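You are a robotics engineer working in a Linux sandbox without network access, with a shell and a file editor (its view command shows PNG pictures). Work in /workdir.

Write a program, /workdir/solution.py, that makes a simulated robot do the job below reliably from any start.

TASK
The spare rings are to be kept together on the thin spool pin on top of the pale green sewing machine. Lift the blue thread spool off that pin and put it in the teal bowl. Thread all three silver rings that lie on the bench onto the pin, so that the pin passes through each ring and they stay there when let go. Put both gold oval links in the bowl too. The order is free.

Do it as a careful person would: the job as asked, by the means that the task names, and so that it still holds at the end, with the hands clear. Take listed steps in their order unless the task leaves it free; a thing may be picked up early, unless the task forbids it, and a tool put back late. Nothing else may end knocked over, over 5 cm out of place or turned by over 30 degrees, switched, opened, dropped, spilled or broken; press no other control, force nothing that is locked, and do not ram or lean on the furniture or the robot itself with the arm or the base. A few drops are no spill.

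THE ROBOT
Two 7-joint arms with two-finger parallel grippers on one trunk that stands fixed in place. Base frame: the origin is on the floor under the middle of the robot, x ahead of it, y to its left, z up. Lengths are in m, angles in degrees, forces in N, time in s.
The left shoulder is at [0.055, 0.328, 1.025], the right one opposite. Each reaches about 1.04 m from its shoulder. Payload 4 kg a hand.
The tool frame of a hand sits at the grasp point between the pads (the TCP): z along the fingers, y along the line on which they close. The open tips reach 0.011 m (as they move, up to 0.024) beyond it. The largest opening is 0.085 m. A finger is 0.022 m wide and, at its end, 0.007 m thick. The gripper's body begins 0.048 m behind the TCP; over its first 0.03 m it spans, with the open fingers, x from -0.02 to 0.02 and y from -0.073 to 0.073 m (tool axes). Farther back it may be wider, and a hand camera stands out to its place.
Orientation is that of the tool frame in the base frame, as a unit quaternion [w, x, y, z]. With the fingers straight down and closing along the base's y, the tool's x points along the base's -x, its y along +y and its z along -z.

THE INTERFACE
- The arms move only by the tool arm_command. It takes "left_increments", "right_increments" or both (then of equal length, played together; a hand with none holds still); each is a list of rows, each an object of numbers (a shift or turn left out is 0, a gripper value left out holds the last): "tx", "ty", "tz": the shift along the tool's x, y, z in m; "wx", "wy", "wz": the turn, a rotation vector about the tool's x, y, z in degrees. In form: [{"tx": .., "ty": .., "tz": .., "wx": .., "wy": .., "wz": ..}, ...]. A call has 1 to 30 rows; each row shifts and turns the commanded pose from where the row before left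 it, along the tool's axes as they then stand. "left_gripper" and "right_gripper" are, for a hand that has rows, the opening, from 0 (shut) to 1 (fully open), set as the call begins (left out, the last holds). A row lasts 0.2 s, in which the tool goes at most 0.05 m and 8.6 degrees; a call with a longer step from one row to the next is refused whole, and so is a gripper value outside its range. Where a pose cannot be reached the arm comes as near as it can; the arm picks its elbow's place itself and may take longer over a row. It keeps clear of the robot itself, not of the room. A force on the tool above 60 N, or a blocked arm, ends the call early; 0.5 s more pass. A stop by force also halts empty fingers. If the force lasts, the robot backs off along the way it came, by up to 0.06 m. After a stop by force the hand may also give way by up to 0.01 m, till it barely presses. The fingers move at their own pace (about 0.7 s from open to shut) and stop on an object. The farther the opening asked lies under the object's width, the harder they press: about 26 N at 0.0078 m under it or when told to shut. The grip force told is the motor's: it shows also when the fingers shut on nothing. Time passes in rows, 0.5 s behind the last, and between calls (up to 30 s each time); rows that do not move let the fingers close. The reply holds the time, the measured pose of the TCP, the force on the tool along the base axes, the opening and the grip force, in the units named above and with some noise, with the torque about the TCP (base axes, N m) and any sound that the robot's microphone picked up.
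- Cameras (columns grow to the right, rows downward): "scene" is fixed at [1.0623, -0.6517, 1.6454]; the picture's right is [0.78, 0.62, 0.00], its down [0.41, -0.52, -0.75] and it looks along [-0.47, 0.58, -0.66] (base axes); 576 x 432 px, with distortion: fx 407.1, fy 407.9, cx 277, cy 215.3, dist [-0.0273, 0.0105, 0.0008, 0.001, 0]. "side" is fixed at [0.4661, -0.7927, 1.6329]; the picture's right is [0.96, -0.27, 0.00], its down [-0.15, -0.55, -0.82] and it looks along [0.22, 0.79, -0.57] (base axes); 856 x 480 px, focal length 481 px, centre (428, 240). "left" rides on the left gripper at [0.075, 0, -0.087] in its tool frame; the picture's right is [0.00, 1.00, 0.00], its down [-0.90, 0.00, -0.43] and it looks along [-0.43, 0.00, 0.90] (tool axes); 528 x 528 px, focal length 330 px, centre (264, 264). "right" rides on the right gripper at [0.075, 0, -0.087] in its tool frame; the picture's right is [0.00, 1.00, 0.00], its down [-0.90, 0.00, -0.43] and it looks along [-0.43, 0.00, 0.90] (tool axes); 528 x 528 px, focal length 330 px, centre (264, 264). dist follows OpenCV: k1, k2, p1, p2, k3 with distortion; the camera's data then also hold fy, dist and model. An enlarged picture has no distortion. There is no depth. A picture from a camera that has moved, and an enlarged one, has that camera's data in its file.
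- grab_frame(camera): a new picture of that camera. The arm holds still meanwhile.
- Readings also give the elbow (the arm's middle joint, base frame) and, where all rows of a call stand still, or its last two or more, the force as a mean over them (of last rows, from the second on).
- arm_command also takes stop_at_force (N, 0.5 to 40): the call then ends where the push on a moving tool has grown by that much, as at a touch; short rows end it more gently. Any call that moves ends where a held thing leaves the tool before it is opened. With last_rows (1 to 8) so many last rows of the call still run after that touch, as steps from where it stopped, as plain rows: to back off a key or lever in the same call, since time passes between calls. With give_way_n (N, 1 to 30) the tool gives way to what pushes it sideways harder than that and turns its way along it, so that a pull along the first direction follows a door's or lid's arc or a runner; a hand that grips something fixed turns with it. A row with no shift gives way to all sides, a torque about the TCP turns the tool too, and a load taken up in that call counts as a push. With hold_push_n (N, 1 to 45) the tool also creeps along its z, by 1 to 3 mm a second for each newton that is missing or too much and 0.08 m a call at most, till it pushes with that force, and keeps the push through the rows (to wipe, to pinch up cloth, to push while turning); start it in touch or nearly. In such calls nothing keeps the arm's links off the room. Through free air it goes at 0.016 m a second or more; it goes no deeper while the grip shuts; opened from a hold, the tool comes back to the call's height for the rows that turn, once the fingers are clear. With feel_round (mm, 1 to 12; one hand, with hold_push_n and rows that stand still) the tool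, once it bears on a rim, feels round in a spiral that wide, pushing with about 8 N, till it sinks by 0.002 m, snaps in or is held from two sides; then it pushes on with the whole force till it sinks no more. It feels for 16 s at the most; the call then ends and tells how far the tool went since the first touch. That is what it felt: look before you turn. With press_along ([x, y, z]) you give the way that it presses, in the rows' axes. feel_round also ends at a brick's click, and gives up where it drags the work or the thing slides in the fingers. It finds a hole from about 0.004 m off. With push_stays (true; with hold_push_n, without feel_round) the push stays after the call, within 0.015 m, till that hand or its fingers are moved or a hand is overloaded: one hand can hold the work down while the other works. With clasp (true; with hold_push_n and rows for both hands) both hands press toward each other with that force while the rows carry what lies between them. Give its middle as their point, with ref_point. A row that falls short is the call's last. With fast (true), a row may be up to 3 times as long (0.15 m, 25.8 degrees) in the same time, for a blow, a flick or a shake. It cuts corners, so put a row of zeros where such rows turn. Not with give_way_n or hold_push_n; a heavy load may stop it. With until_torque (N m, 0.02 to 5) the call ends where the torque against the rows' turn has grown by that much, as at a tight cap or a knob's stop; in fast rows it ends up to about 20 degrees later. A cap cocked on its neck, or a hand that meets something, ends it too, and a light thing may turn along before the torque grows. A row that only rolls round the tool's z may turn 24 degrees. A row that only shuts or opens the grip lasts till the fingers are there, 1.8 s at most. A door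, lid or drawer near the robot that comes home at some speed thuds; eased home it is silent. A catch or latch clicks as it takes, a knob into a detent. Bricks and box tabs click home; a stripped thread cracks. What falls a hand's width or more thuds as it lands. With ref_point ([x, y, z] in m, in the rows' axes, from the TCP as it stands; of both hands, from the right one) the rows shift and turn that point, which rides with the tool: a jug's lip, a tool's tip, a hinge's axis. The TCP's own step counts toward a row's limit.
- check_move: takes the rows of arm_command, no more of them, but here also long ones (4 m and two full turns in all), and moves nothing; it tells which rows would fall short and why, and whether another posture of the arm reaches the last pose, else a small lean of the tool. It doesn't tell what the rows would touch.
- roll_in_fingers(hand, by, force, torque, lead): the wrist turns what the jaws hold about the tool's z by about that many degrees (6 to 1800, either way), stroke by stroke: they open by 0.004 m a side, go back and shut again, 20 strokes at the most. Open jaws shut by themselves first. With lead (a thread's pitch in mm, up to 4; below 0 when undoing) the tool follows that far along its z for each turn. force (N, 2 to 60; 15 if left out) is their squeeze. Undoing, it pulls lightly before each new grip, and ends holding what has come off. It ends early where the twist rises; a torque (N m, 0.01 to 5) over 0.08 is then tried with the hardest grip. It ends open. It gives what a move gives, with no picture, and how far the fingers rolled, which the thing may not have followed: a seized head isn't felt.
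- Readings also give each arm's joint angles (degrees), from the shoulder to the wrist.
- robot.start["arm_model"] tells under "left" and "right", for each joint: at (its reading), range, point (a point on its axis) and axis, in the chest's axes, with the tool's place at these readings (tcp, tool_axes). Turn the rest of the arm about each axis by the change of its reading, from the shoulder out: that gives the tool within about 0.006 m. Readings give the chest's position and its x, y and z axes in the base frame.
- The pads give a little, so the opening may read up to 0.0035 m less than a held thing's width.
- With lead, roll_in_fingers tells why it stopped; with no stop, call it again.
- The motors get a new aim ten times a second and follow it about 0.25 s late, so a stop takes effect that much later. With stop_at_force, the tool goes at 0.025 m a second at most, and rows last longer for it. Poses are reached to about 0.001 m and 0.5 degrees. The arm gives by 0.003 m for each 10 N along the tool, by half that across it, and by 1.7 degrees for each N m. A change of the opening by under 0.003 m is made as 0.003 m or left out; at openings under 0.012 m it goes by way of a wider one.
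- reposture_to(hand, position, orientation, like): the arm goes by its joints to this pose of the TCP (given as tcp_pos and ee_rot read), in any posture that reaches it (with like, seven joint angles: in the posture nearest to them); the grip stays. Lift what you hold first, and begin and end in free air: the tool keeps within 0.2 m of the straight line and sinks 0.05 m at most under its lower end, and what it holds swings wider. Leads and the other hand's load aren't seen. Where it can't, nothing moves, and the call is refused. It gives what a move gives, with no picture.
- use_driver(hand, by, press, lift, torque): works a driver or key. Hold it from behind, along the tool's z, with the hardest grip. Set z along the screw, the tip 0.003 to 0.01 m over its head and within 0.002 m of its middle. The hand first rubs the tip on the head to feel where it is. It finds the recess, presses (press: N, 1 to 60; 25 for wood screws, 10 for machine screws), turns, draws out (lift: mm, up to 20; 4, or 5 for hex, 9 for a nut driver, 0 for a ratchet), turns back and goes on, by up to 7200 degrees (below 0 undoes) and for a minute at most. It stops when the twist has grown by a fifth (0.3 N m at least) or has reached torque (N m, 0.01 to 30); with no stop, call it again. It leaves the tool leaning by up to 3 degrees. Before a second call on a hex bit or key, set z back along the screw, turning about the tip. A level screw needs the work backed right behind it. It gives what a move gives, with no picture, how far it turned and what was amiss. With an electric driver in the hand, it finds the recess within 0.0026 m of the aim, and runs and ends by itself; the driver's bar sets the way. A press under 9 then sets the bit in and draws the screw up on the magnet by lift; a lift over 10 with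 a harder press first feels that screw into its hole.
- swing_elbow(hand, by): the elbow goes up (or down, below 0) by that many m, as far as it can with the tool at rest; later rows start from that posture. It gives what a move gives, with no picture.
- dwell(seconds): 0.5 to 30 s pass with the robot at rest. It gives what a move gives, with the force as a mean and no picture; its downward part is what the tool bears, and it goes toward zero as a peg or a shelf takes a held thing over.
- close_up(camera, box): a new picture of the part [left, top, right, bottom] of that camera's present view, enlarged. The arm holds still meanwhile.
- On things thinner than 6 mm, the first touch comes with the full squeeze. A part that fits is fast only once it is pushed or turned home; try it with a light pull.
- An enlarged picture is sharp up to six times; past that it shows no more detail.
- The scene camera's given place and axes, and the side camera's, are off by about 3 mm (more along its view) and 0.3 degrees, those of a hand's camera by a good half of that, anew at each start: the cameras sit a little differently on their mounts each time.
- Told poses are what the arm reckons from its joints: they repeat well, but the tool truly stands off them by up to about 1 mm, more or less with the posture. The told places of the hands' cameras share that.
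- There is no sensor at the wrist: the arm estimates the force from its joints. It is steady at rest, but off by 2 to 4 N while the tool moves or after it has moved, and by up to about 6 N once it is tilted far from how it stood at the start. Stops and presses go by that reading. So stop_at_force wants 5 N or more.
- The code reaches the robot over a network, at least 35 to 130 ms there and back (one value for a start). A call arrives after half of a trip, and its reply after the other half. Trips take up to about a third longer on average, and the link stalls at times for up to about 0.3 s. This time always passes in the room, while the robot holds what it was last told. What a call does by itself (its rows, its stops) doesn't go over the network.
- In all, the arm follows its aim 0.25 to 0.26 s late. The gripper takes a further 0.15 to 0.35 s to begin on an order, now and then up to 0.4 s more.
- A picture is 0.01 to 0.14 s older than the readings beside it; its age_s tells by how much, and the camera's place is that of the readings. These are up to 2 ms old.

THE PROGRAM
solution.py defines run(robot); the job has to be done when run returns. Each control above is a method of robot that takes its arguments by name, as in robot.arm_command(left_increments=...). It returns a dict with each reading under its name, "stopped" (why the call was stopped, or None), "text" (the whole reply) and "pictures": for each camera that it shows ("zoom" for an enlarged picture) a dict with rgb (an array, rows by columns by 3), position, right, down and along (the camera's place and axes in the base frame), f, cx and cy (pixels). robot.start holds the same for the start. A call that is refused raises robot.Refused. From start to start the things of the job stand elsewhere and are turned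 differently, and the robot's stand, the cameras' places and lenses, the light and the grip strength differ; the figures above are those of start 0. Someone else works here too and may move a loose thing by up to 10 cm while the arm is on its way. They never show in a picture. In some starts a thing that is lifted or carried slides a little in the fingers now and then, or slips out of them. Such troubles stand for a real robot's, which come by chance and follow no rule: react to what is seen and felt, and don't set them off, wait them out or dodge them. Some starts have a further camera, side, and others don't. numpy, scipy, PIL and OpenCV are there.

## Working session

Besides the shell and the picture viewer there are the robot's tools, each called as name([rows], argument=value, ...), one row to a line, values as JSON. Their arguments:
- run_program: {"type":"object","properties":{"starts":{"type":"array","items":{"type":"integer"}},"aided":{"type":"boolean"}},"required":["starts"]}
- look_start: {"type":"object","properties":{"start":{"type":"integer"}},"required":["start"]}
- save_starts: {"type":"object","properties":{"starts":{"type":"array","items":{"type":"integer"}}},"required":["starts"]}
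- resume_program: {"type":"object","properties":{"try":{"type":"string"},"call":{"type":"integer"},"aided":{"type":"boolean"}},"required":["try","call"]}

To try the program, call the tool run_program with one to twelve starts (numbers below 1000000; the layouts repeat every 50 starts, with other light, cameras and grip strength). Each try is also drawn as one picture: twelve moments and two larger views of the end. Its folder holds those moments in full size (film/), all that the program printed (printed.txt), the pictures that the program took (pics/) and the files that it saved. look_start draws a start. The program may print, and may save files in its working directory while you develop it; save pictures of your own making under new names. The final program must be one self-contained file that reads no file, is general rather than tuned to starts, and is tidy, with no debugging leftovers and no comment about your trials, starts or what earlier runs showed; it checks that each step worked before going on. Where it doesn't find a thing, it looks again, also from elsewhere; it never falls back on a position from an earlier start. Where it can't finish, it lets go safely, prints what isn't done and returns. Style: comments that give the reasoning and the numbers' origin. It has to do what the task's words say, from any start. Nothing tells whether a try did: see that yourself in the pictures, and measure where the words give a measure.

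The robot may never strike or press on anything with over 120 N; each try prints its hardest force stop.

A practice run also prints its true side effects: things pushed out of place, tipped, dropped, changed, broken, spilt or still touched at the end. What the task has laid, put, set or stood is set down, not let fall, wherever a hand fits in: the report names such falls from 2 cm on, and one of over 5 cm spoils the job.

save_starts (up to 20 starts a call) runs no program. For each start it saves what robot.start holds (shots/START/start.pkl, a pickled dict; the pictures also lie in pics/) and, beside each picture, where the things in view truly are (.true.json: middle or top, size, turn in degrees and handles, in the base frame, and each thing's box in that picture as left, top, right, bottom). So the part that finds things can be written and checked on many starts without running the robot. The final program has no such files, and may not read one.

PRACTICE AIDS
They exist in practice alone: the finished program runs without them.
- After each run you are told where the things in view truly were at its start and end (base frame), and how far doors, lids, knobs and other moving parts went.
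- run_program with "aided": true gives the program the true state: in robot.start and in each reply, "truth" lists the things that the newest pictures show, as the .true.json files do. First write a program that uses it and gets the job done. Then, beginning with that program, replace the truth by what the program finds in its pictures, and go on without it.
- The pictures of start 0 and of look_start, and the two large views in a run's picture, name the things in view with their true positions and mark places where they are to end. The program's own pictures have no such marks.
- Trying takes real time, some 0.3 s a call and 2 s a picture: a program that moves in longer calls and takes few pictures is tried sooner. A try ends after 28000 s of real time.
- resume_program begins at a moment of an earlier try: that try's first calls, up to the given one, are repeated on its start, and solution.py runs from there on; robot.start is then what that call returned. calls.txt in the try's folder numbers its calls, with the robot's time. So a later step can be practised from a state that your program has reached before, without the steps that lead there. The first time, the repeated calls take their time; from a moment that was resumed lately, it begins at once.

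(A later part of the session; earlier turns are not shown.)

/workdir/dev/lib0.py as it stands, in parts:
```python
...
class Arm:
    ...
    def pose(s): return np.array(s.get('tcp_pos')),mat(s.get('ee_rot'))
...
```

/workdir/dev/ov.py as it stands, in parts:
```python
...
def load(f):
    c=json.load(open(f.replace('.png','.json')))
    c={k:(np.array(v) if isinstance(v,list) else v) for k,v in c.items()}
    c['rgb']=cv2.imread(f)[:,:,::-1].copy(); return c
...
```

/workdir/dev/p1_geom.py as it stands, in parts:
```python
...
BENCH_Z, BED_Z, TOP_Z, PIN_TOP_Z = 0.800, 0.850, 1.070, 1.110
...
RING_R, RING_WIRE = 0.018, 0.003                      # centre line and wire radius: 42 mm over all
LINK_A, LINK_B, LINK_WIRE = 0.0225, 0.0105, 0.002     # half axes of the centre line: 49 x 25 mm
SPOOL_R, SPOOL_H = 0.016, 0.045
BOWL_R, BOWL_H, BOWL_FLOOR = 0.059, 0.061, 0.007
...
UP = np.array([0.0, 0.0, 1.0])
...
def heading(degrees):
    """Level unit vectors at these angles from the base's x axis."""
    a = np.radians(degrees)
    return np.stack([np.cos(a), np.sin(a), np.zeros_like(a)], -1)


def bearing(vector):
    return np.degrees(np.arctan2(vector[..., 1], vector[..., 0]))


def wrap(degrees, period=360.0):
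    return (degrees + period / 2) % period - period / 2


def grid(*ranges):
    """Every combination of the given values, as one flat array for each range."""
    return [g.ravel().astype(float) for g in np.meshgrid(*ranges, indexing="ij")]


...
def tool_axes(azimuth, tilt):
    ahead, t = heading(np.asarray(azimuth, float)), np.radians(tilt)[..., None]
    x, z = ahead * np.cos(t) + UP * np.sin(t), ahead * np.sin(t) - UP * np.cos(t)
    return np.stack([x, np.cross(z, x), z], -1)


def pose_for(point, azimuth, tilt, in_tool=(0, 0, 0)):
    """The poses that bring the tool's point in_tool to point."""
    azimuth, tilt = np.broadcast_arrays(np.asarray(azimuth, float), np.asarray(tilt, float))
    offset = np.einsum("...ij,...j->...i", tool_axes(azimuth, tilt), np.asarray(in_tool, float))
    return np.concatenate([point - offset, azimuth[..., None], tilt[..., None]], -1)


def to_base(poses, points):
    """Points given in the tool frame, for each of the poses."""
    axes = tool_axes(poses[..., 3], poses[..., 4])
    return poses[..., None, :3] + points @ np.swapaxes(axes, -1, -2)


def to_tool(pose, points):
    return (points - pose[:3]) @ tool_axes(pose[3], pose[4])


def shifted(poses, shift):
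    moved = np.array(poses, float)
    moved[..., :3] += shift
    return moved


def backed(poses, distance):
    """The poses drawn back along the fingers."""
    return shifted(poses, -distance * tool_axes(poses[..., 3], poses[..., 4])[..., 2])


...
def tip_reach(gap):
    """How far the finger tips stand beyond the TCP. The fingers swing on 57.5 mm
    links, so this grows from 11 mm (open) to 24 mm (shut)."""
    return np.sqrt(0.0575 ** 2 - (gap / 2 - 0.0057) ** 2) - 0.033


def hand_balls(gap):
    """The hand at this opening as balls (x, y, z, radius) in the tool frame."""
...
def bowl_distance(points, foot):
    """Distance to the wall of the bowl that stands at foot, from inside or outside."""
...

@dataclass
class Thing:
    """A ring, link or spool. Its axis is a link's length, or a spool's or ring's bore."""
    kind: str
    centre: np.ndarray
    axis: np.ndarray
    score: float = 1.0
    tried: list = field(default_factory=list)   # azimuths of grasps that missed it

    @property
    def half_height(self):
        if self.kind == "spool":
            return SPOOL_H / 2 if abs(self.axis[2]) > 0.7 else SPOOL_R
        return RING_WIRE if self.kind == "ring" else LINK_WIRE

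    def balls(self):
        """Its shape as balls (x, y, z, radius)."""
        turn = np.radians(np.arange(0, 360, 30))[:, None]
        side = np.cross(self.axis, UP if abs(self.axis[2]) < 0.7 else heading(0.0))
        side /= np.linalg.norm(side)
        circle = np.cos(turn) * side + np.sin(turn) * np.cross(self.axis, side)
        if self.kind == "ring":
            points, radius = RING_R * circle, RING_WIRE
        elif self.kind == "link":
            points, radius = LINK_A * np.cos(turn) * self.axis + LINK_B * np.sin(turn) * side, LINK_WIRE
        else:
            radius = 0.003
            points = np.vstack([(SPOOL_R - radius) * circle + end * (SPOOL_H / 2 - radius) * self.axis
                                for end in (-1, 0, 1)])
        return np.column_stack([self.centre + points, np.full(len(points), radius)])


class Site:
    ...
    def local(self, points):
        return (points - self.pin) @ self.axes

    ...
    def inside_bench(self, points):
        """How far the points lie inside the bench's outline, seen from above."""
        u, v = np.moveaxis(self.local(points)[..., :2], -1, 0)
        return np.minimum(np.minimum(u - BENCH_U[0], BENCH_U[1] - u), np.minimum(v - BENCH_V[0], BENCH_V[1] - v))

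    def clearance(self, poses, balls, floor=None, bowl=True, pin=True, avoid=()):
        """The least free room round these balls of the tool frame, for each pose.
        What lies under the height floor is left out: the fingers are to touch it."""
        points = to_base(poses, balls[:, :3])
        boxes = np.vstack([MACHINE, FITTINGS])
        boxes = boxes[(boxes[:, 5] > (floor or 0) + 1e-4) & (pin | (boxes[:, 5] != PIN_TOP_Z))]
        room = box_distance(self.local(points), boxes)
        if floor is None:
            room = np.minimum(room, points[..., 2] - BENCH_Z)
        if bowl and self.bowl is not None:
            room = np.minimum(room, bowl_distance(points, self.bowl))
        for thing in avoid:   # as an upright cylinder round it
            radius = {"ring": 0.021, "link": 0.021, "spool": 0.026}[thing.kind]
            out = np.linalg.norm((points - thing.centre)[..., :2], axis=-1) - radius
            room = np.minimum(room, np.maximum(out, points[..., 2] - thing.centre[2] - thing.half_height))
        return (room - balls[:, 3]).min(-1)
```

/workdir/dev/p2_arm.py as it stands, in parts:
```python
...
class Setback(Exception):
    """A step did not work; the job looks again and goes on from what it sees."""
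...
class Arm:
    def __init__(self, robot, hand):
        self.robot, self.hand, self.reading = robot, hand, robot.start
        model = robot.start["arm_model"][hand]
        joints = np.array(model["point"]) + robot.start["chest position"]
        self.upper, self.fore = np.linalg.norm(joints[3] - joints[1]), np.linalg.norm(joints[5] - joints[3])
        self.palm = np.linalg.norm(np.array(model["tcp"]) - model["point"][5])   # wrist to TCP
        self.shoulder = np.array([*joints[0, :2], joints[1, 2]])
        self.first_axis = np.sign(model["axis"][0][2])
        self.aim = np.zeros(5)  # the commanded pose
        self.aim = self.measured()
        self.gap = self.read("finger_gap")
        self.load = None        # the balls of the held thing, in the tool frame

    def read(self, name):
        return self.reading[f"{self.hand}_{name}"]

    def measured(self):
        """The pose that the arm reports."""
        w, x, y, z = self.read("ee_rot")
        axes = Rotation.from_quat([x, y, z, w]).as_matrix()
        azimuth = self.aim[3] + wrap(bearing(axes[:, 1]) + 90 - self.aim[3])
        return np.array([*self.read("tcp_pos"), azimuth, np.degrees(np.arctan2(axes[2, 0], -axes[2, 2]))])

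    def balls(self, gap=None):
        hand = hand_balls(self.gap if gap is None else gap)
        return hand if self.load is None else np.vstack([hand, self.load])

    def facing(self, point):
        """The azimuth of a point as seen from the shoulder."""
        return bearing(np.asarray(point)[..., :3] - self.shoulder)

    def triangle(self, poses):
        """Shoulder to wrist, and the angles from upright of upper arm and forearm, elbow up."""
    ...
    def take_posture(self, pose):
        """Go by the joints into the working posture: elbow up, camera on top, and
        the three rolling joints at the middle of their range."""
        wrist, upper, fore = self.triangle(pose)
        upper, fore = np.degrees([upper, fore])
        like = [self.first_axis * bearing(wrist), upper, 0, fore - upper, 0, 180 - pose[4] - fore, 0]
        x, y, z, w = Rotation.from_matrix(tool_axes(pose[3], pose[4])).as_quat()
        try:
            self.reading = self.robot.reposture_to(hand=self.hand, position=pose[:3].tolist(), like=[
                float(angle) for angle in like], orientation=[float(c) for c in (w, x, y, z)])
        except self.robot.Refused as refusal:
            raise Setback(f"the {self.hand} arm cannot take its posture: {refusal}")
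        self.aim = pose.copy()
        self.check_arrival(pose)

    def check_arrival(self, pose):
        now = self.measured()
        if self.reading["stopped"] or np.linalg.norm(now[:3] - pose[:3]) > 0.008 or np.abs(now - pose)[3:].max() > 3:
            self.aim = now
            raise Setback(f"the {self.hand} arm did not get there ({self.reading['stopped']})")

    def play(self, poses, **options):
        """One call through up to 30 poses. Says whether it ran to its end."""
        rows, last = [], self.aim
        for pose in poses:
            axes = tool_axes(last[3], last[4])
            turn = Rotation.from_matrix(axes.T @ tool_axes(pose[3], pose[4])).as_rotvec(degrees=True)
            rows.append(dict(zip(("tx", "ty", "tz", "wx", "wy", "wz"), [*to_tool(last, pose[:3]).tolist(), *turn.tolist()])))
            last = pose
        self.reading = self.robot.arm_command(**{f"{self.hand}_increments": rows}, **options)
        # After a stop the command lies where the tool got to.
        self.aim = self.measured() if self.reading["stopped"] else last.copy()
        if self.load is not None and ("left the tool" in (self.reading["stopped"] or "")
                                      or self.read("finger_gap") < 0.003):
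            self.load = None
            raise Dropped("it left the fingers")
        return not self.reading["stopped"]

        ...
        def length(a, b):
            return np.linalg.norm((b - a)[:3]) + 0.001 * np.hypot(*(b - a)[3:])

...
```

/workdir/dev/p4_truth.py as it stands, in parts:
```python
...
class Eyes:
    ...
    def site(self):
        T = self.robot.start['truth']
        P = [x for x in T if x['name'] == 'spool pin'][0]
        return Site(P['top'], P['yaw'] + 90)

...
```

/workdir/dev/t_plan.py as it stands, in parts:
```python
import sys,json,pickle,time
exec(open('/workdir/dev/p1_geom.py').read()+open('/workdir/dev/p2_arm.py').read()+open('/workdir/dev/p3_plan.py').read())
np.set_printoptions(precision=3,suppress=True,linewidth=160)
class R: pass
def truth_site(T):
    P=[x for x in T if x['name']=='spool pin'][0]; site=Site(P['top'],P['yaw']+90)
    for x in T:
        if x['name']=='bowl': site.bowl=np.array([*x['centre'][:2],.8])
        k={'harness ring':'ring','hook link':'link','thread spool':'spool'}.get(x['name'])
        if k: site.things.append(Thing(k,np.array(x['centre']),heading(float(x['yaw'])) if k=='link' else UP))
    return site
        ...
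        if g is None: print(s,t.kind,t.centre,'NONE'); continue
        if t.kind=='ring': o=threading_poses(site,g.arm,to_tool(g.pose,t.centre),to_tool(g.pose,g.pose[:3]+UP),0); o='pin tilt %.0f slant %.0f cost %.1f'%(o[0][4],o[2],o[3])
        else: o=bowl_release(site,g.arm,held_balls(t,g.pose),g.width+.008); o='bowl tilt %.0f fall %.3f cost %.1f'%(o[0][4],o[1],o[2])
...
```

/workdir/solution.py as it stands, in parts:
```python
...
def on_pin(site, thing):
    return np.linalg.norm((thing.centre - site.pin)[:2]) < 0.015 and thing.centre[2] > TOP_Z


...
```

run_program(starts=[0,3], aided=true)

```text
start 0: the program ran to its end; ended at 188 s after 130 calls; force stops 0; side effects: none; picture: runs/012_start0/film.png
truly, at the start (base frame, m): thread spool middle [0.885, -0.05, 1.092], turned -90.0 degrees; bowl middle [0.557, 0.167, 0.831], turned -84.0 degrees; harness ring middle [0.874, -0.283, 0.803], turned -85.0 degrees; spool pin top [0.885, -0.05, 1.07], turned -90.0 degrees; harness ring middle [0.623, -0.192, 0.803], turned 32.0 degrees; harness ring middle [0.764, -0.273, 0.803], turned -154.0 degrees; hook link middle [0.562, 0.03, 0.802], turned 57.0 degrees; hook link middle [0.677, 0.199, 0.802], turned 29.0 degrees
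truly, at the end (base frame, m): thread spool middle [0.885, -0.05, 1.092], turned -90.0 degrees; bowl middle [0.557, 0.167, 0.831], turned -84.0 degrees; harness ring middle [0.874, -0.283, 0.803], turned -85.0 degrees; spool pin top [0.885, -0.05, 1.07], turned -90.0 degrees; harness ring middle [0.623, -0.192, 0.803], turned 32.0 degrees; harness ring middle [0.764, -0.273, 0.803], turned -154.0 degrees; hook link middle [0.556, 0.031, 0.802], turned 57.0 degrees; hook link middle [0.677, 0.199, 0.802], turned 29.0 degrees; ribbon drawer middle [0.707, -0.047, 0.684], slid to 0.0 (shut 0.0, open 0.34); sewing machine start button middle [0.822, -0.075, 0.9], slid to -0.0 (shut 0.0, open 0.003); sewing machine middle [0.885, 0.05, 0.955], turned -90.0 degrees; presser foot lifter middle [0.892, 0.211, 0.922], slid to 0.0003 (shut 0.0, open 0.03); sewing machine hand wheel middle [0.885, -0.159, 1.02], turned to -0.0 degrees (shut 0.0, open 360.0); unsewn rosette middle [0.674, -0.37, 0.805], turned -90.0 degrees
truly, parts that move: sewing machine start button slides from 0 (shut) to 3 (open) mm: -0 at the start, -0 to -0 on the way, -0 at the end; ribbon drawer slides from 0 (shut) to 340 (open) mm: 0 at the start, 0 to 0 on the way, 0 at the end; sewing machine hand wheel turns from 0 (shut) to 360 (open) degrees: -0 at the start, -0 to -0 on the way, -0 at the end; presser foot lifter slides from 0 (shut) to 30 (open) mm: 0.3 at the start, 0.3 to 0.3 on the way, 0.3 at the end
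  posture: t 9.4 left [ 0.3718  0.5484  1.1897 34.8884 24.9987] gap 0.0852 F [-2.0, -2.0, -1.7] q [-34.3, -8.7, 1.0, 93.3, -0.1, 70.3, 0.3] 
  posture: t 19.0 right [  0.3714  -0.5475   1.19   -34.9951  24.991 ] gap 0.0852 F [0.5, 0.1, -0.8] q [-34.2, -8.7, 1.1, 93.3, -0.2, 70.5, 0.3] 
0.10682087154538805 Thing(kind='link', centre=array([0.562, 0.03 , 0.802]), axis=array([0.5446, 0.8387, 0.    ]), score=1.0, tried=[]) right [ 0.5612  0.0288  0.8266 57.     30.    ]
1 link tilt 30 xoff -3 (-3.0) dz -1.5 under 25 HELD 2.5s | z shut 0.0 Fz 1.9 gap 0.0236 0.0236 grip 25.8 25.8
2 link tilt 30 xoff 0 (0.2) dz -1.5 under 25 HELD 2.6s | z shut 0.1 Fz 1.0 gap 0.0245 0.0245 grip 25.0 26.1
3 link tilt 30 xoff 3 (4.3) dz -1.5 under 25 HELD 2.6s | z shut 0.0 Fz 3.4 gap 0.024 0.024 grip 26.1 25.9
4 link tilt 38 xoff -3 (-2.6) dz -1.5 under 25 HELD 2.6s | z shut 0.1 Fz 1.6 gap 0.024 0.024 grip 25.9 25.7
5 link tilt 38 xoff 0 (0.8) dz -1.5 under 25 HELD 2.5s | z shut 0.3 Fz 2.1 gap 0.0248 0.0248 grip 25.9 25.6
6 link tilt 38 xoff 3 (3.3) dz -1.5 under 25 HELD 2.7s | z shut 0.3 Fz 1.0 gap 0.0245 0.0236 grip 25.6 25.7
7 link tilt 46 xoff -3 (-2.6) dz -1.5 under 25 HELD 2.7s | z shut 0.2 Fz 2.2 gap 0.0236 0.0236 grip 25.6 25.0
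8 link tilt 46 xoff 0 (-0.3) dz -1.5 under 25 HELD 2.7s | z shut 0.1 Fz 2.7 gap 0.0245 0.0245 grip 25.7 25.7
9 link tilt 46 xoff 3 (2.5) dz -1.5 under 25 HELD 2.5s | z shut 0.2 Fz 1.7 gap 0.0248 0.0248 grip 25.7 25.9
10 link tilt 54 xoff -3 (-2.8) dz -1.5 under 25 HELD 2.5s | z shut 0.2 Fz 0.3 gap 0.0236 0.0236 grip 25.6 25.3
11 link tilt 54 xoff 0 (0.2) dz -1.5 under 25 HELD 2.5s | z shut 0.2 Fz 3.1 gap 0.0245 0.0245 grip 25.5 26.1
12 link tilt 54 xoff 3 (3.1) dz -1.5 under 25 HELD 2.7s | z shut 0.1 Fz 2.9 gap 0.0248 0.0248 grip 26.3 25.6
13 link tilt 46 xoff 0 (0.4) dz 0.5 under 25 LOST 2.3s | z shut 1.0 Fz -1.5 gap 0.0 0.0 grip 14.8 14.7
14 link tilt 46 xoff 0 (-0.1) dz 1.2 under 25 HELD 2.5s | z shut 0.6 Fz -0.5 gap 0.0245 0.0245 grip 25.8 25.5
15 link tilt 46 xoff 6 (6.6) dz -1.5 under 25 HELD 2.6s | z shut 0.1 Fz 3.1 gap 0.0236 0.0236 grip 25.9 26.2
16 link tilt 46 xoff -6 (-5.7) dz -1.5 under 25 HELD 2.5s | z shut 0.1 Fz 2.0 gap 0.0228 0.0228 grip 26.2 25.6
17 link tilt 15 xoff 0 (0.6) dz -1.5 under 25 LOST 1.1s | z shut 0.5 Fz 4.9 gap 0.0245 0.0 grip 25.7 20.4
18 link tilt 22 xoff 0 (0.5) dz -1.5 under 25 LOST 1.0s | z shut 0.8 Fz 3.6 gap 0.0245 0.0 grip 26.0 19.0

start 3: the program ran to its end; ended at 201 s after 132 calls; force stops 0; side effects: none; picture: runs/012_start3/film.png
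truly, at the start (base frame, m): thread spool middle [0.885, -0.1, 1.092], turned -90.0 degrees; bowl middle [0.577, 0.197, 0.831], turned 44.0 degrees; harness ring middle [0.525, -0.054, 0.803], turned -92.0 degrees; spool pin top [0.885, -0.1, 1.07], turned -90.0 degrees; harness ring middle [0.545, -0.133, 0.803], turned -106.0 degrees; harness ring middle [0.733, -0.281, 0.803], turned -78.0 degrees; hook link middle [0.727, -0.068, 0.802], turned 21.0 degrees; hook link middle [0.558, 0.021, 0.802], turned 121.0 degrees
truly, at the end (base frame, m): thread spool middle [0.885, -0.1, 1.092], turned -90.0 degrees; bowl middle [0.577, 0.197, 0.831], turned 44.0 degrees; harness ring middle [0.525, -0.054, 0.803], turned -92.0 degrees; spool pin top [0.885, -0.1, 1.07], turned -90.0 degrees; harness ring middle [0.545, -0.133, 0.803], turned -106.0 degrees; harness ring middle [0.733, -0.281, 0.803], turned -78.0 degrees; hook link middle [0.728, -0.079, 0.802], turned 25.0 degrees; hook link middle [0.558, 0.021, 0.802], turned 121.0 degrees; sewing machine start button middle [0.822, -0.125, 0.9], slid to -0.0 (shut 0.0, open 0.003); ribbon drawer middle [0.707, -0.097, 0.684], slid to 0.0 (shut 0.0, open 0.34); sewing machine middle [0.885, 0.0, 0.955], turned -90.0 degrees; sewing machine hand wheel middle [0.885, -0.209, 1.02], turned to -0.0 degrees (shut 0.0, open 360.0); presser foot lifter middle [0.892, 0.161, 0.922], slid to 0.0003 (shut 0.0, open 0.03); unsewn rosette middle [0.674, -0.42, 0.805], turned -90.0 degrees; sewing machine cord middle [1.083, -0.269, 0.841]; entry stamp middle [1.065, -0.3, 0.84], turned -90.0 degrees
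truly, parts that move: sewing machine start button slides from 0 (shut) to 3 (open) mm: -0 at the start, -0 to -0 on the way, -0 at the end; ribbon drawer slides from 0 (shut) to 340 (open) mm: 0 at the start, 0 to 0 on the way, 0 at the end; sewing machine hand wheel turns from 0 (shut) to 360 (open) degrees: -0 at the start, -0 to -0 on the way, -0 at the end; presser foot lifter slides from 0 (shut) to 30 (open) mm: 0.3 at the start, 0.3 to 0.3 on the way, 0.3 at the end
  posture: t 9.8 left [ 0.3714  0.5478  1.1896 35.2239 24.7623] gap 0.0851 F [2.4, -2.3, -0.5] q [-35.2, -8.5, 0.1, 93.1, -0.2, 70.7, 0.2] 
  posture: t 19.5 right [  0.3718  -0.5476   1.1892 -35.2818  25.1734] gap 0.0851 F [0.2, -1.5, 1.5] q [-36.6, -8.8, -1.1, 93.5, -0.4, 70.1, 0.3] 
0.0021881818048705526 Thing(kind='link', centre=array([ 0.727, -0.068,  0.802]), axis=array([0.9336, 0.3584, 0.    ]), score=1.0, tried=[]) right [ 0.7256 -0.0685  0.8266 21.     30.    ]
1 link tilt 30 xoff -3 (-3.0) dz -1.5 under 25 HELD 2.6s | z shut -0.2 Fz 0.8 gap 0.0239 0.0239 grip 20.6 21.2
2 link tilt 30 xoff 0 (0.0) dz -1.5 under 25 HELD 2.6s | z shut -0.1 Fz 0.4 gap 0.0245 0.0245 grip 20.6 20.9
3 link tilt 30 xoff 3 (3.2) dz -1.5 under 25 HELD 2.8s | z shut -0.1 Fz 0.5 gap 0.0239 0.0239 grip 20.5 21.1
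4 link tilt 38 xoff -3 (-3.2) dz -1.5 under 25 HELD 2.6s | z shut -0.2 Fz 1.7 gap 0.0236 0.0236 grip 20.5 20.8
5 link tilt 38 xoff 0 (-0.2) dz -1.5 under 25 HELD 2.6s | z shut 0.0 Fz 2.5 gap 0.0245 0.0245 grip 20.7 21.0
6 link tilt 38 xoff 3 (3.0) dz -1.5 under 25 HELD 2.6s | z shut 0.0 Fz 2.6 gap 0.0245 0.0245 grip 20.9 20.5
7 link tilt 46 xoff -3 (-3.1) dz -1.5 under 25 HELD 2.6s | z shut 0.0 Fz 3.1 gap 0.0236 0.0236 grip 20.3 20.3
8 link tilt 46 xoff 0 (-0.4) dz -1.5 under 25 HELD 2.8s | z shut -0.2 Fz 3.2 gap 0.0245 0.0245 grip 20.3 21.1
9 link tilt 46 xoff 3 (3.4) dz -1.5 under 25 HELD 2.6s | z shut -0.2 Fz 2.7 gap 0.0245 0.0245 grip 20.7 20.9
10 link tilt 54 xoff -3 (-2.9) dz -1.5 under 25 HELD 2.6s | z shut -0.2 Fz 0.7 gap 0.0236 0.0236 grip 20.7 20.6
11 link tilt 54 xoff 0 (0.2) dz -1.5 under 25 HELD 2.6s | z shut -0.1 Fz 3.1 gap 0.0245 0.0245 grip 20.5 20.2
12 link tilt 54 xoff 3 (2.6) dz -1.5 under 25 HELD 2.6s | z shut 0.0 Fz 1.6 gap 0.0248 0.0248 grip 21.1 20.6
13 link tilt 46 xoff 0 (-0.2) dz 0.5 under 25 HELD 2.4s | z shut -0.1 Fz -0.4 gap 0.0245 0.0245 grip 20.7 21.3
14 link tilt 46 xoff 0 (-0.5) dz 1.2 under 25 HELD 2.4s | z shut 0.0 Fz -2.5 gap 0.0245 0.0245 grip 20.7 21.0
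15 link tilt 46 xoff 6 (6.1) dz -1.5 under 25 HELD 2.6s | z shut -0.1 Fz 0.9 gap 0.0236 0.0236 grip 20.7 20.6
16 link tilt 46 xoff -6 (-5.6) dz -1.5 under 25 HELD 2.6s | z shut -0.1 Fz 2.0 gap 0.0229 0.0229 grip 20.7 20.7
17 link tilt 15 xoff 0 (0.6) dz -1.5 under 25 HELD 2.7s | z shut -0.2 Fz 2.9 gap 0.0248 0.0248 grip 21.4 20.7
18 link tilt 22 xoff 0 (1.1) dz -1.5 under 25 LOST 1.0s | z shut 2.2 Fz 3.9 gap 0.0236 0.0 grip 21.3 11.2
```

```bash
cd /workdir; cat > dev/p3_plan.py <<'E'


# ---------------------------------------------------------------------------
# Choosing grasps and releases. Candidates are scored by a cost without unit:
# about 1 for each thing that is a little awkward, infinite for what cannot be.
# ---------------------------------------------------------------------------
SPOOL_LIFT = PIN_TOP_Z - TOP_Z + 0.012
LET_GO = 0.010   # the jaws open by this much to release


@dataclass
class Grasp:
    arm: Arm
    pose: np.ndarray    # with the jaws shut on the thing
    width: float        # of the thing between them
    opening: float      # of the jaws on the way there
    cost: float


def look_pose(poses):
    """Where the hand stops for a close look before a grasp: the thing shows just
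    above the finger tips, and these are still higher than the bowl's rim."""
    return shifted(backed(poses, 0.07), 0.035 * UP)


def crowding(room):
    """A cost that grows as the free room falls under 15 mm."""
    return np.where(room < 0.002, np.inf, 4 * np.clip(1 - room / 0.015, 0, 1) ** 2)


def effort(arm, *pose_sets):
    """A cost for the hardest of the poses."""
    strain = np.max([arm.strain(poses) for poses in pose_sets], axis=0)
    return np.where(strain > 0.9, np.inf, strain ** 2)


def threading_poses(site, arm, centre, bore):
    """For a ring with this centre and bore in the tool frame: the poses over the pin
    and down on the machine, and the cost, for the best lean of the hand. The pin is
    too far away to be reached from above, so the hand leans about as it did when it
    took the ring."""
    azimuth, tilt = grid(arm.facing(site.pin) + np.arange(-30, 31, 10), np.arange(10, 76, 2))
    slant = np.arccos(np.abs(tool_axes(azimuth, tilt) @ bore)[:, 2].clip(0, 1))
    half = (RING_WIRE + RING_R * np.sin(slant))[:, None]
    over = pose_for(site.pin + UP * (PIN_TOP_Z + 0.008 + half), azimuth, tilt, centre)
    down = pose_for(site.pin + UP * (TOP_Z + half), azimuth, tilt, centre)
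    hand = hand_balls(0.055)
    cost = (effort(arm, over, down) + (np.degrees(slant) / 25) ** 2 + ((azimuth - arm.facing(site.pin)) / 40) ** 2
            + crowding(site.clearance(down, hand[hand[:, 2] < -0.015], pin=False)) / 2)
    best = np.argmin(cost)
    return over[best], down[best], cost[best]


def bowl_release(site, arm, load, gap):
    """The pose in which the hand lets go of this load in the bowl, and the cost. The
    knuckles are as wide as the bowl, so the more the hand leans, the less deep it gets."""
    tilt, ahead = grid(np.arange(0, 51, 5), (-0.006, 0, 0.006, 0.012))
    height = np.arange(0.060, 0.004, -0.002)
    poses = pose_for(ahead[:, None] * heading(0.0) + height[:, None, None] * UP, 0 * tilt, tilt, load[:, :3].mean(0))

    def room(balls):
        return (bowl_distance(to_base(poses, balls[:, :3]), np.zeros(3)) - balls[:, 3]).min(-1)
    # 5 mm for the hand, as the bowl is 3 mm out of round and is seen to 2 mm.
    depth = np.cumprod((room(hand_balls(gap)) > 0.005) & (room(load) > 0), axis=0).sum(0) - 1
    lean, azimuth = grid(np.flatnonzero(depth >= 0), arm.facing(site.bowl) + np.arange(-90, 91, 15))
    lean = lean.astype(int)
    reach, _, z, _, tilt = poses[depth[lean], lean].T
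    poses = np.column_stack([site.bowl + heading(azimuth) * reach[:, None] + UP * z[:, None], azimuth, tilt])
    cost = (effort(arm, poses, backed(poses, 0.09))
            + crowding(site.clearance(poses, hand_balls(gap), floor=BENCH_Z, bowl=False))
            + ((height[depth[lean]] - BOWL_FLOOR) / 0.02) ** 2 + (tilt / 40) ** 2
            + ((azimuth - arm.facing(site.bowl)) / 90) ** 2)
    best = np.argmin(cost)
    return poses[best], cost[best]


def held_balls(thing, pose):
    balls = thing.balls()
    return np.column_stack([to_tool(pose, balls[:, :3]), balls[:, 3]])


def grasp_pose(thing, azimuth, tilt):
    """The poses that shut the jaws on a thing."""
    if thing.kind == "spool":   # a little above its middle, so that the tips clear what it rests on
        return pose_for(thing.centre + 0.005 * UP, azimuth, tilt, (0, 0, 0.010))
    # The pads end about 2 mm short of the tips, so upright fingers only catch the
    # upper slope of a thin wire and squeeze it out. Leaning, with the tips' corners
    # on the surface, they get below its widest part.
    corner = thing.centre - thing.half_height * UP + 0.0015 * heading(azimuth)
    return pose_for(corner, azimuth, tilt, (-0.011, 0, tip_reach(thing.width)))


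def grasps_of_lying(site, arm, thing):
    """Poses, openings and costs of the grasps on a thing that lies or stands on a surface."""
    facing = arm.facing(thing.centre)
    # A link is held from 30 degrees of tilt on, the thicker ring also with less.
    least, best = {"link": (32, 44), "ring": (20, 44), "spool": (0, 15)}[thing.kind]
    tilts = np.arange(least, 57, 4)
    if abs(thing.axis[2]) > 0.7:   # round from above
        azimuth, tilt = grid(facing + np.arange(-130, 131, 10), tilts)
        cost = np.zeros_like(tilt)
    else:   # across its length, where it settles in the jaws by itself
        half_turn, skew, tilt = grid((0, 180), np.arange(-20, 21, 5), tilts)
        azimuth = facing + wrap(bearing(thing.axis) + half_turn + skew - facing)
        cost = (skew / 12) ** 2
    poses = grasp_pose(thing, azimuth, tilt)
    cost += effort(arm, poses, look_pose(poses)) + ((tilt - best) / 15) ** 2 + ((azimuth - facing) / 100) ** 2
    for missed in thing.tried:
        cost += 2 * np.exp(-(wrap(azimuth - missed, 180) / 25) ** 2)
    these = np.flatnonzero(np.isfinite(cost))
    poses, before = poses[these], look_pose(poses[these])
    others = [other for other in site.things if other is not thing]
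    choices = []
    for spare in (0.016, 0.009):   # 8 mm a side, in a tight place 4.5
        balls = hand_balls(thing.width + spare)
        room = np.min([site.clearance(poses + share * (before - poses), balls, floor=thing.floor, avoid=others)
                       for share in (0, 0.15, 0.5, 1)], axis=0)
        choices.append((poses, np.full(len(poses), thing.width + spare), cost[these] + crowding(room) + (spare < 0.01)))
    return [np.concatenate(column) for column in zip(*choices)]


def grasps_on_pin(site, arm, spool):
    """The same for the spool on its pin, which has to come straight up by the pin's length."""
    facing = arm.facing(spool.centre)
    azimuth, tilt = grid(facing + np.arange(-30, 31, 10), np.arange(20, 81, 2))
    poses, opening = grasp_pose(spool, azimuth, tilt), spool.width + 0.024
    cost = (effort(arm, poses, shifted(poses, SPOOL_LIFT * UP)) + (tilt / 70) ** 2 + ((azimuth - facing) / 40) ** 2
            + crowding(site.clearance(poses, hand_balls(opening), pin=False)) / 2)
    return poses, np.full_like(tilt, opening), cost


def choose_grasp(site, arms, thing):
    """The best grasp of any of the arms, counting what it takes to put the thing away."""
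    best = None
    for arm in arms:
        poses, opening, cost = (grasps_on_pin if site.on_pin(thing) else grasps_of_lying)(site, arm, thing)
        # The tilt settles how the thing sits in the hand, so each is followed up once.
        order = np.argsort(cost)
        for i in order[np.sort(np.unique(poses[order, 4], return_index=True)[1])]:
            if cost[i] >= (best.cost if best else np.inf):
                break
            if thing.kind == "ring":
                bore = to_tool(poses[i], poses[i, :3] + UP)
                later = threading_poses(site, arm, to_tool(poses[i], thing.centre), bore)[-1]
            else:
                later = bowl_release(site, arm, held_balls(thing, poses[i]), thing.width + LET_GO)[-1]
            if cost[i] + later < (best.cost if best else np.inf):
                best = Grasp(arm, poses[i], thing.width, opening[i], cost[i] + later)
    return best
E
python3 - <<'E'
s=open('/workdir/dev/p1_geom.py').read()
s=s.replace('''    def balls(self):
        """Its shape''','''    @property
    def floor(self):
        return self.centre[2] - self.half_height

    @property
    def width(self):
        """As the jaws take it. The ring has twelve flats, and they find two of them."""
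        return {"ring": 0.041, "link": 2 * (LINK_B + LINK_WIRE), "spool": 2 * SPOOL_R}[self.kind]

    def balls(self):
        """Its shape''')
s=s.replace('''    def clearance(self''','''    def on_pin(self, thing):
        return np.linalg.norm((thing.centre - self.pin)[:2]) < 0.016 and thing.centre[2] > TOP_Z

    def in_bowl(self, thing):
        return self.bowl is not None and np.linalg.norm((thing.centre - self.bowl)[:2]) < BOWL_R - 0.01

    def clearance(self''')
s=s.replace("@dataclass\nclass Thing","@dataclass(eq=False)\nclass Thing")
s=s.replace('''radius = {"ring": 0.021, "link": 0.021, "spool": 0.026}''','''radius = {"ring": 0.021, "link": 0.023, "spool": 0.026}''')
open('/workdir/dev/p1_geom.py','w').write(s)
s=open('/workdir/dev/t_plan.py').read()
i=s.index("        if t.kind=='ring': o=")
s=s[:i]+'''        if t.kind=='ring': o=threading_poses(site,g.arm,to_tool(g.pose,t.centre),to_tool(g.pose,g.pose[:3]+UP)); o='pin tilt %.0f cost %.1f'%(o[0][4],o[2])
        else: L=held_balls(t,g.pose); o=bowl_release(site,g.arm,L,g.width+LET_GO); o='bowl tilt %.0f h %.3f cost %.1f'%(o[0][4],to_base(o[0],L[:,:3]).mean(0)[2]-.807,o[1])
        sk=wrap(g.pose[3]-bearing(t.axis),180) if t.kind=='link' else 0
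        print(s,t.kind,site.local(t.centre)[:2],g.arm.hand,'rel az %.0f tilt %.0f skew %.0f'%(g.pose[3]-g.arm.facing(t.centre),g.pose[4],sk),'open %.3f cost %.1f'%(g.opening,g.cost),o,'%.1fs'%(time.time()-t0),flush=True)
'''
open('/workdir/dev/t_plan.py','w').write(s)
E
(python3 dev/t_plan.py $(seq 0 24) > /tmp/plan_a.txt 2>&1 & python3 dev/t_plan.py $(seq 25 49) > /tmp/plan_b.txt 2>&1; wait); cat /tmp/plan_a.txt /tmp/plan_b.txt > /tmp/plan.txt; head -12 /tmp/plan.txt; echo; grep -c . /tmp/plan.txt; grep NONE /tmp/plan.txt; python3 - <<'E'
import re
for l in open('/tmp/plan.txt'):
    m=re.search(r'cost ([\d.]+)',l)
    if m and float(m.group(1))>3: print(l,end='')
E
```

```text
Traceback (most recent call last):
  File "/workdir/dev/t_plan.py", line 18, in <module>
    t0=time.time(); g=choose_grasp(site,arms,t)
                      ~~~~~~~~~~~~^^^^^^^^^^^^^
  File "<string>", line 565, in choose_grasp
  File "<string>", line 478, in bowl_release
  File "<string>", line 75, in pose_for
ValueError: all the input arrays must have same number of dimensions, but the array at index 0 has 3 dimension(s) and the array at index 1 has 2 dimension(s)
Traceback (most recent call last):
  File "/workdir/dev/t_plan.py", line 18, in <module>
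    t0=time.time(); g=choose_grasp(site,arms,t)
                      ~~~~~~~~~~~~^^^^^^^^^^^^^

16
```

```bash
cd /workdir; python3 - <<'E'
s=open('/workdir/dev/p1_geom.py').read()
old=s[s.index('    azimuth, tilt = np.broadcast_arrays(np.asarray(azimuth'):s.index('def to_base')]
new='''    azimuth, tilt, _ = np.broadcast_arrays(np.asarray(azimuth, float), np.asarray(tilt, float), point[..., 0])
    offset = tool_axes(azimuth, tilt) @ np.asarray(in_tool, float)
    return np.concatenate([point - offset, azimuth[..., None], tilt[..., None]], -1)


'''
s=s.replace(old,new)
open('/workdir/dev/p1_geom.py','w').write(s)
E
export OMP_NUM_THREADS=1; (python3 dev/t_plan.py $(seq 0 24) > /tmp/plan_a.txt 2>&1 & python3 dev/t_plan.py $(seq 25 49) > /tmp/plan_b.txt 2>&1; wait); cat /tmp/plan_a.txt /tmp/plan_b.txt > /tmp/plan.txt; head -12 /tmp/plan.txt; echo; grep -c . /tmp/plan.txt; grep NONE /tmp/plan.txt; python3 - <<'E'
import re
for l in open('/tmp/plan.txt'):
    m=re.search(r'cost ([\d.]+)',l)
    if m and float(m.group(1))>3: print(l,end='')
E
```

```text
0 link [-0.323  0.08 ] right rel az 21 tilt 44 skew 0 open 0.041 cost 0.6 bowl tilt 15 h 0.013 cost 0.6 1.8s
0 link [-0.208  0.249] right rel az -17 tilt 32 skew -5 open 0.041 cost 1.6 bowl tilt 10 h 0.011 cost 0.4 0.5s
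0 ring [-0.011 -0.233] right rel az 0 tilt 48 skew 0 open 0.057 cost 0.2 pin tilt 54 cost 0.1 0.2s
0 ring [-0.262 -0.142] right rel az -20 tilt 44 skew 0 open 0.057 cost 0.2 pin tilt 54 cost 0.2 0.6s
0 ring [-0.121 -0.223] right rel az 0 tilt 48 skew 0 open 0.057 cost 0.2 pin tilt 54 cost 0.1 0.5s
0 spool [0. 0.] left rel az 0 tilt 70 skew 0 open 0.056 cost 2.3 bowl tilt 5 h 0.023 cost 1.3 4.5s
1 link [-0.348 -0.069] left rel az 85 tilt 44 skew 0 open 0.041 cost 1.5 bowl tilt 15 h 0.013 cost 0.6 1.9s
1 link [-0.189 -0.072] left rel az -38 tilt 44 skew 0 open 0.041 cost 0.7 bowl tilt 15 h 0.013 cost 0.6 1.0s
1 ring [-0.307  0.051] right rel az -10 tilt 48 skew 0 open 0.057 cost 0.2 pin tilt 54 cost 0.1 0.8s
1 ring [-0.268 -0.091] right rel az -20 tilt 48 skew 0 open 0.057 cost 0.2 pin tilt 54 cost 0.1 0.7s
1 ring [-0.109 -0.159] right rel az 0 tilt 48 skew 0 open 0.057 cost 0.2 pin tilt 54 cost 0.1 0.4s
1 spool [0. 0.] left rel az 0 tilt 70 skew 0 open 0.056 cost 2.3 bowl tilt 5 h 0.023 cost 1.3 4.7s

300
28 link [0.428 0.723 0.802] NONE
11 link [-0.211  0.129] left rel az 19 tilt 56 skew 20 open 0.041 cost 4.7 bowl tilt 20 h 0.015 cost 0.8 1.2s
14 link [-0.219  0.196] left rel az 31 tilt 56 skew 20 open 0.041 cost 7.0 bowl tilt 20 h 0.015 cost 0.8 1.1s
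23 link [-0.12  -0.046] left rel az -22 tilt 52 skew 20 open 0.034 cost 7.9 bowl tilt 10 h 0.017 cost 0.8 0.5s
44 link [-0.255  0.054] left rel az -12 tilt 32 skew -15 open 0.041 cost 4.2 bowl tilt 10 h 0.011 cost 0.4 0.5s
```

```bash
cd /workdir; python3 - <<'E'
s=open('/workdir/dev/p2_arm.py').read()
old=s[s.index("        self.aim = np.zeros(5)"):s.index("    def balls(self")]
new='''        self.aim = np.zeros(5)  # the commanded pose
        self.sync()
        self.gap = self.read("finger_gap")
        self.load = None        # the balls of the held thing, in the tool frame

    def read(self, name):
        return self.reading[f"{self.hand}_{name}"]

    def measured_axes(self):
        w, x, y, z = self.read("ee_rot")
        return Rotation.from_quat([x, y, z, w]).as_matrix()

    def measured(self):
        """The pose that the arm reports."""
        axes = self.measured_axes()
        azimuth = self.aim[3] + wrap(bearing(axes[:, 1]) + 90 - self.aim[3])
        return np.array([*self.read("tcp_pos"), azimuth, np.degrees(np.arctan2(axes[2, 0], -axes[2, 2]))])

    def sync(self):
        """Rows are steps from the last command, and a stop leaves that command known
        only to 2 mm. At rest in free air the reading tells where it is."""
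        self.aim, self.axes = self.measured(), self.measured_axes()

'''
s=s.replace(old,new)
s=s.replace('''        self.aim = pose.copy()
        self.check_arrival(pose)
''','''        self.aim, self.axes = pose.copy(), tool_axes(pose[3], pose[4])
        self.check_arrival(pose)
''')
s=s.replace('''            self.aim = now
            raise Setback''','''            self.sync()
            raise Setback''')
old=s[s.index("        rows, last = [], self.aim"):s.index("        if self.load is not None and (")]
new='''        rows, last, axes = [], self.aim, self.axes
        for pose in poses:
            new_axes = tool_axes(pose[3], pose[4])
            step = [*(pose - last)[:3] @ axes, *Rotation.from_matrix(axes.T @ new_axes).as_rotvec(degrees=True)]
            rows.append({name: float(value) for name, value in zip(("tx", "ty", "tz", "wx", "wy", "wz"), step)})
            last, axes = pose, new_axes
        try:
            self.reading = self.robot.arm_command(**{f"{self.hand}_increments": rows}, **options)
        except self.robot.Refused as refusal:
            raise Setback(f"the {self.hand} arm refuses a move: {refusal}")
        self.aim, self.axes = last.copy(), axes
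        if self.reading["stopped"]:
            self.sync()
'''
s=s.replace(old,new)
open('/workdir/dev/p2_arm.py','w').write(s)

s=open('/workdir/dev/p3_plan.py').read()
old=s[s.index("def grasps_of_lying"):s.index("    if abs(thing.axis[2]) > 0.7:   # round")]
new='''def grasps_of_lying(site, arm, thing, to_slide=False):
    """Poses, openings and costs of the grasps on a thing that lies or stands on a surface."""
    facing = arm.facing(thing.centre)
    # A link is held from 30 degrees of tilt on, the thicker ring also with less.
    # For sliding it along the bench any grip will do.
    least, best = (-8, 8) if to_slide else {"link": (32, 44), "ring": (20, 44), "spool": (0, 15)}[thing.kind]
    tilts = np.arange(least, 57, 4)
'''
s=s.replace(old,new)
s=s.replace("    others = [other for other in site.things if other is not thing]\n","    others = [] if to_slide else [other for other in site.things if other is not thing]\n")
s+='''

def choose_slide(site, arms, thing):
    """For a thing that is too hemmed in to be lifted: a grasp, and the pose to which
    the hand slides it so that it lies more in the open."""
    options = [(cost[i], arm, poses[i], opening[i]) for arm in arms
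               for poses, opening, cost in [grasps_of_lying(site, arm, thing, to_slide=True)]
               for i in np.argsort(cost)[:1] if np.isfinite(cost[i])]
    if not options:
        return None, None
    cost, arm, pose, opening = min(options, key=lambda option: option[0])
    others = [other for other in site.things if other is not thing]
    balls = np.vstack([hand_balls(opening), held_balls(thing, pose)])
    in_tool = to_tool(pose, thing.centre)
    direction, distance, turn = grid(np.arange(0, 360, 20), (0.04, 0.08, 0.12), np.arange(-60, 61, 30))
    shift = distance[:, None] * heading(direction)
    way = np.array([pose_for(thing.centre + share * shift, pose[3] + share * turn, pose[4], in_tool)
                    for share in np.linspace(0, 1, 9)])
    room = np.array([site.clearance(poses, balls, floor=thing.floor, avoid=others) for poses in way])
    free = (room[1:].min(0) >= min(room[0, 0], 0.006) - 0.001) & (site.inside_bench(thing.centre + shift) > 0.04)
    # Best is a place where a hand can come at it from the arm's side, leaning as for a lift.
    lifting = pose_for(thing.centre + shift, pose[3] + turn, 44.0, in_tool)
    costs = (effort(arm, *way) + distance / 0.1 + (turn / 90) ** 2 + ((pose[3] + turn - arm.facing(thing.centre)) / 90) ** 2
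             + np.clip(0.03 - site.clearance(lifting, hand_balls(opening), floor=thing.floor, avoid=others), 0, 1) / 0.005)
    best = np.argmin(np.where(free, costs, np.inf))
    return (Grasp(arm, pose, thing.width, opening, cost), way[1:, best]) if free[best] else (None, None)
'''
open('/workdir/dev/p3_plan.py','w').write(s)
E
cat > dev/t_slide.py <<'E'
import sys
sys.argv=sys.argv[:1]
exec(open('/workdir/dev/t_plan.py').read().split("if __name__")[0])
for s in (28,14,23,11,44):
    r=R(); r.start=pickle.load(open(f'/workdir/shots/{s}/start.pkl','rb'))
    site=truth_site(json.load(open(f'/workdir/shots/{s}/pics/000_scene.true.json'))['things'])
    arms=[Arm(r,'left'),Arm(r,'right')]
    for t in site.things:
        if t.kind!='link': continue
        g=choose_grasp(site,arms,t)
        if g is None or g.cost>4:
            t0=time.time(); h,way=choose_slide(site,arms,t)
            print(s,site.local(t.centre),'axis',bearing(t.axis)-site.yaw,'bowl',site.local(site.bowl),g and g.cost,h and (h.arm.hand,h.pose,h.cost),way is not None and way[-1],time.time()-t0)
            if h:
                t.centre=to_base(way[-1],to_tool(h.pose,t.centre)[None])[0]; t.axis=heading(bearing(t.axis)+way[-1][3]-h.pose[3])
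                g=choose_grasp(site,arms,t); print('   then',site.local(t.centre),g and g.cost)
E
python3 dev/t_slide.py
```

```text
28 [-0.121  0.209  0.802] axis -88.0 bowl [-0.165  0.317  0.8  ] None None False 0.38211536407470703
14 [-0.219  0.196  0.802] axis -1.0 bowl [-0.277  0.301  0.8  ] 7.027888737195649 ('left', array([ 0.727,  0.196,  0.825, -1.   ,  4.   ]), np.float64(0.21927498457566086)) [ 0.695  0.176  0.825 29.     4.   ] 0.7038178443908691
   then [-0.25   0.17   0.802] 0.7510129202156984
23 [-0.12  -0.046  0.802] axis 103.0 bowl [-0.221  0.257  0.8  ] 7.8650729460068085 ('left', array([  0.634,   0.44 ,   0.824, -12.   ,  52.   ]), np.float64(15.400072946006809)) [  0.627   0.401   0.824 -12.     52.   ] 0.7998921871185303
   then [-0.152 -0.069  0.802] 0.7752568574347105
11 [-0.211  0.129  0.802] axis 162.0 bowl [-0.22   0.247  0.8  ] 4.745513027447052 ('left', array([  0.734,   0.125,   0.825, -23.   ,   4.   ]), np.float64(1.1032873700248909)) [0.715 0.096 0.825 7.    4.   ] 0.6954836845397949
   then [-0.231  0.094  0.802] 0.6662015054493378
44 [-0.255  0.054  0.802] axis 153.0 bowl [-0.279  0.18   0.8  ] 4.231747902019141 ('left', array([  0.638,  -0.   ,   0.825, -27.   ,   8.   ]), np.float64(0.0007629723702159456)) [ 0.601 -0.009  0.825  3.     8.   ] 0.9183368682861328
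   then [-0.293  0.04   0.802] 0.6416815395429493
```

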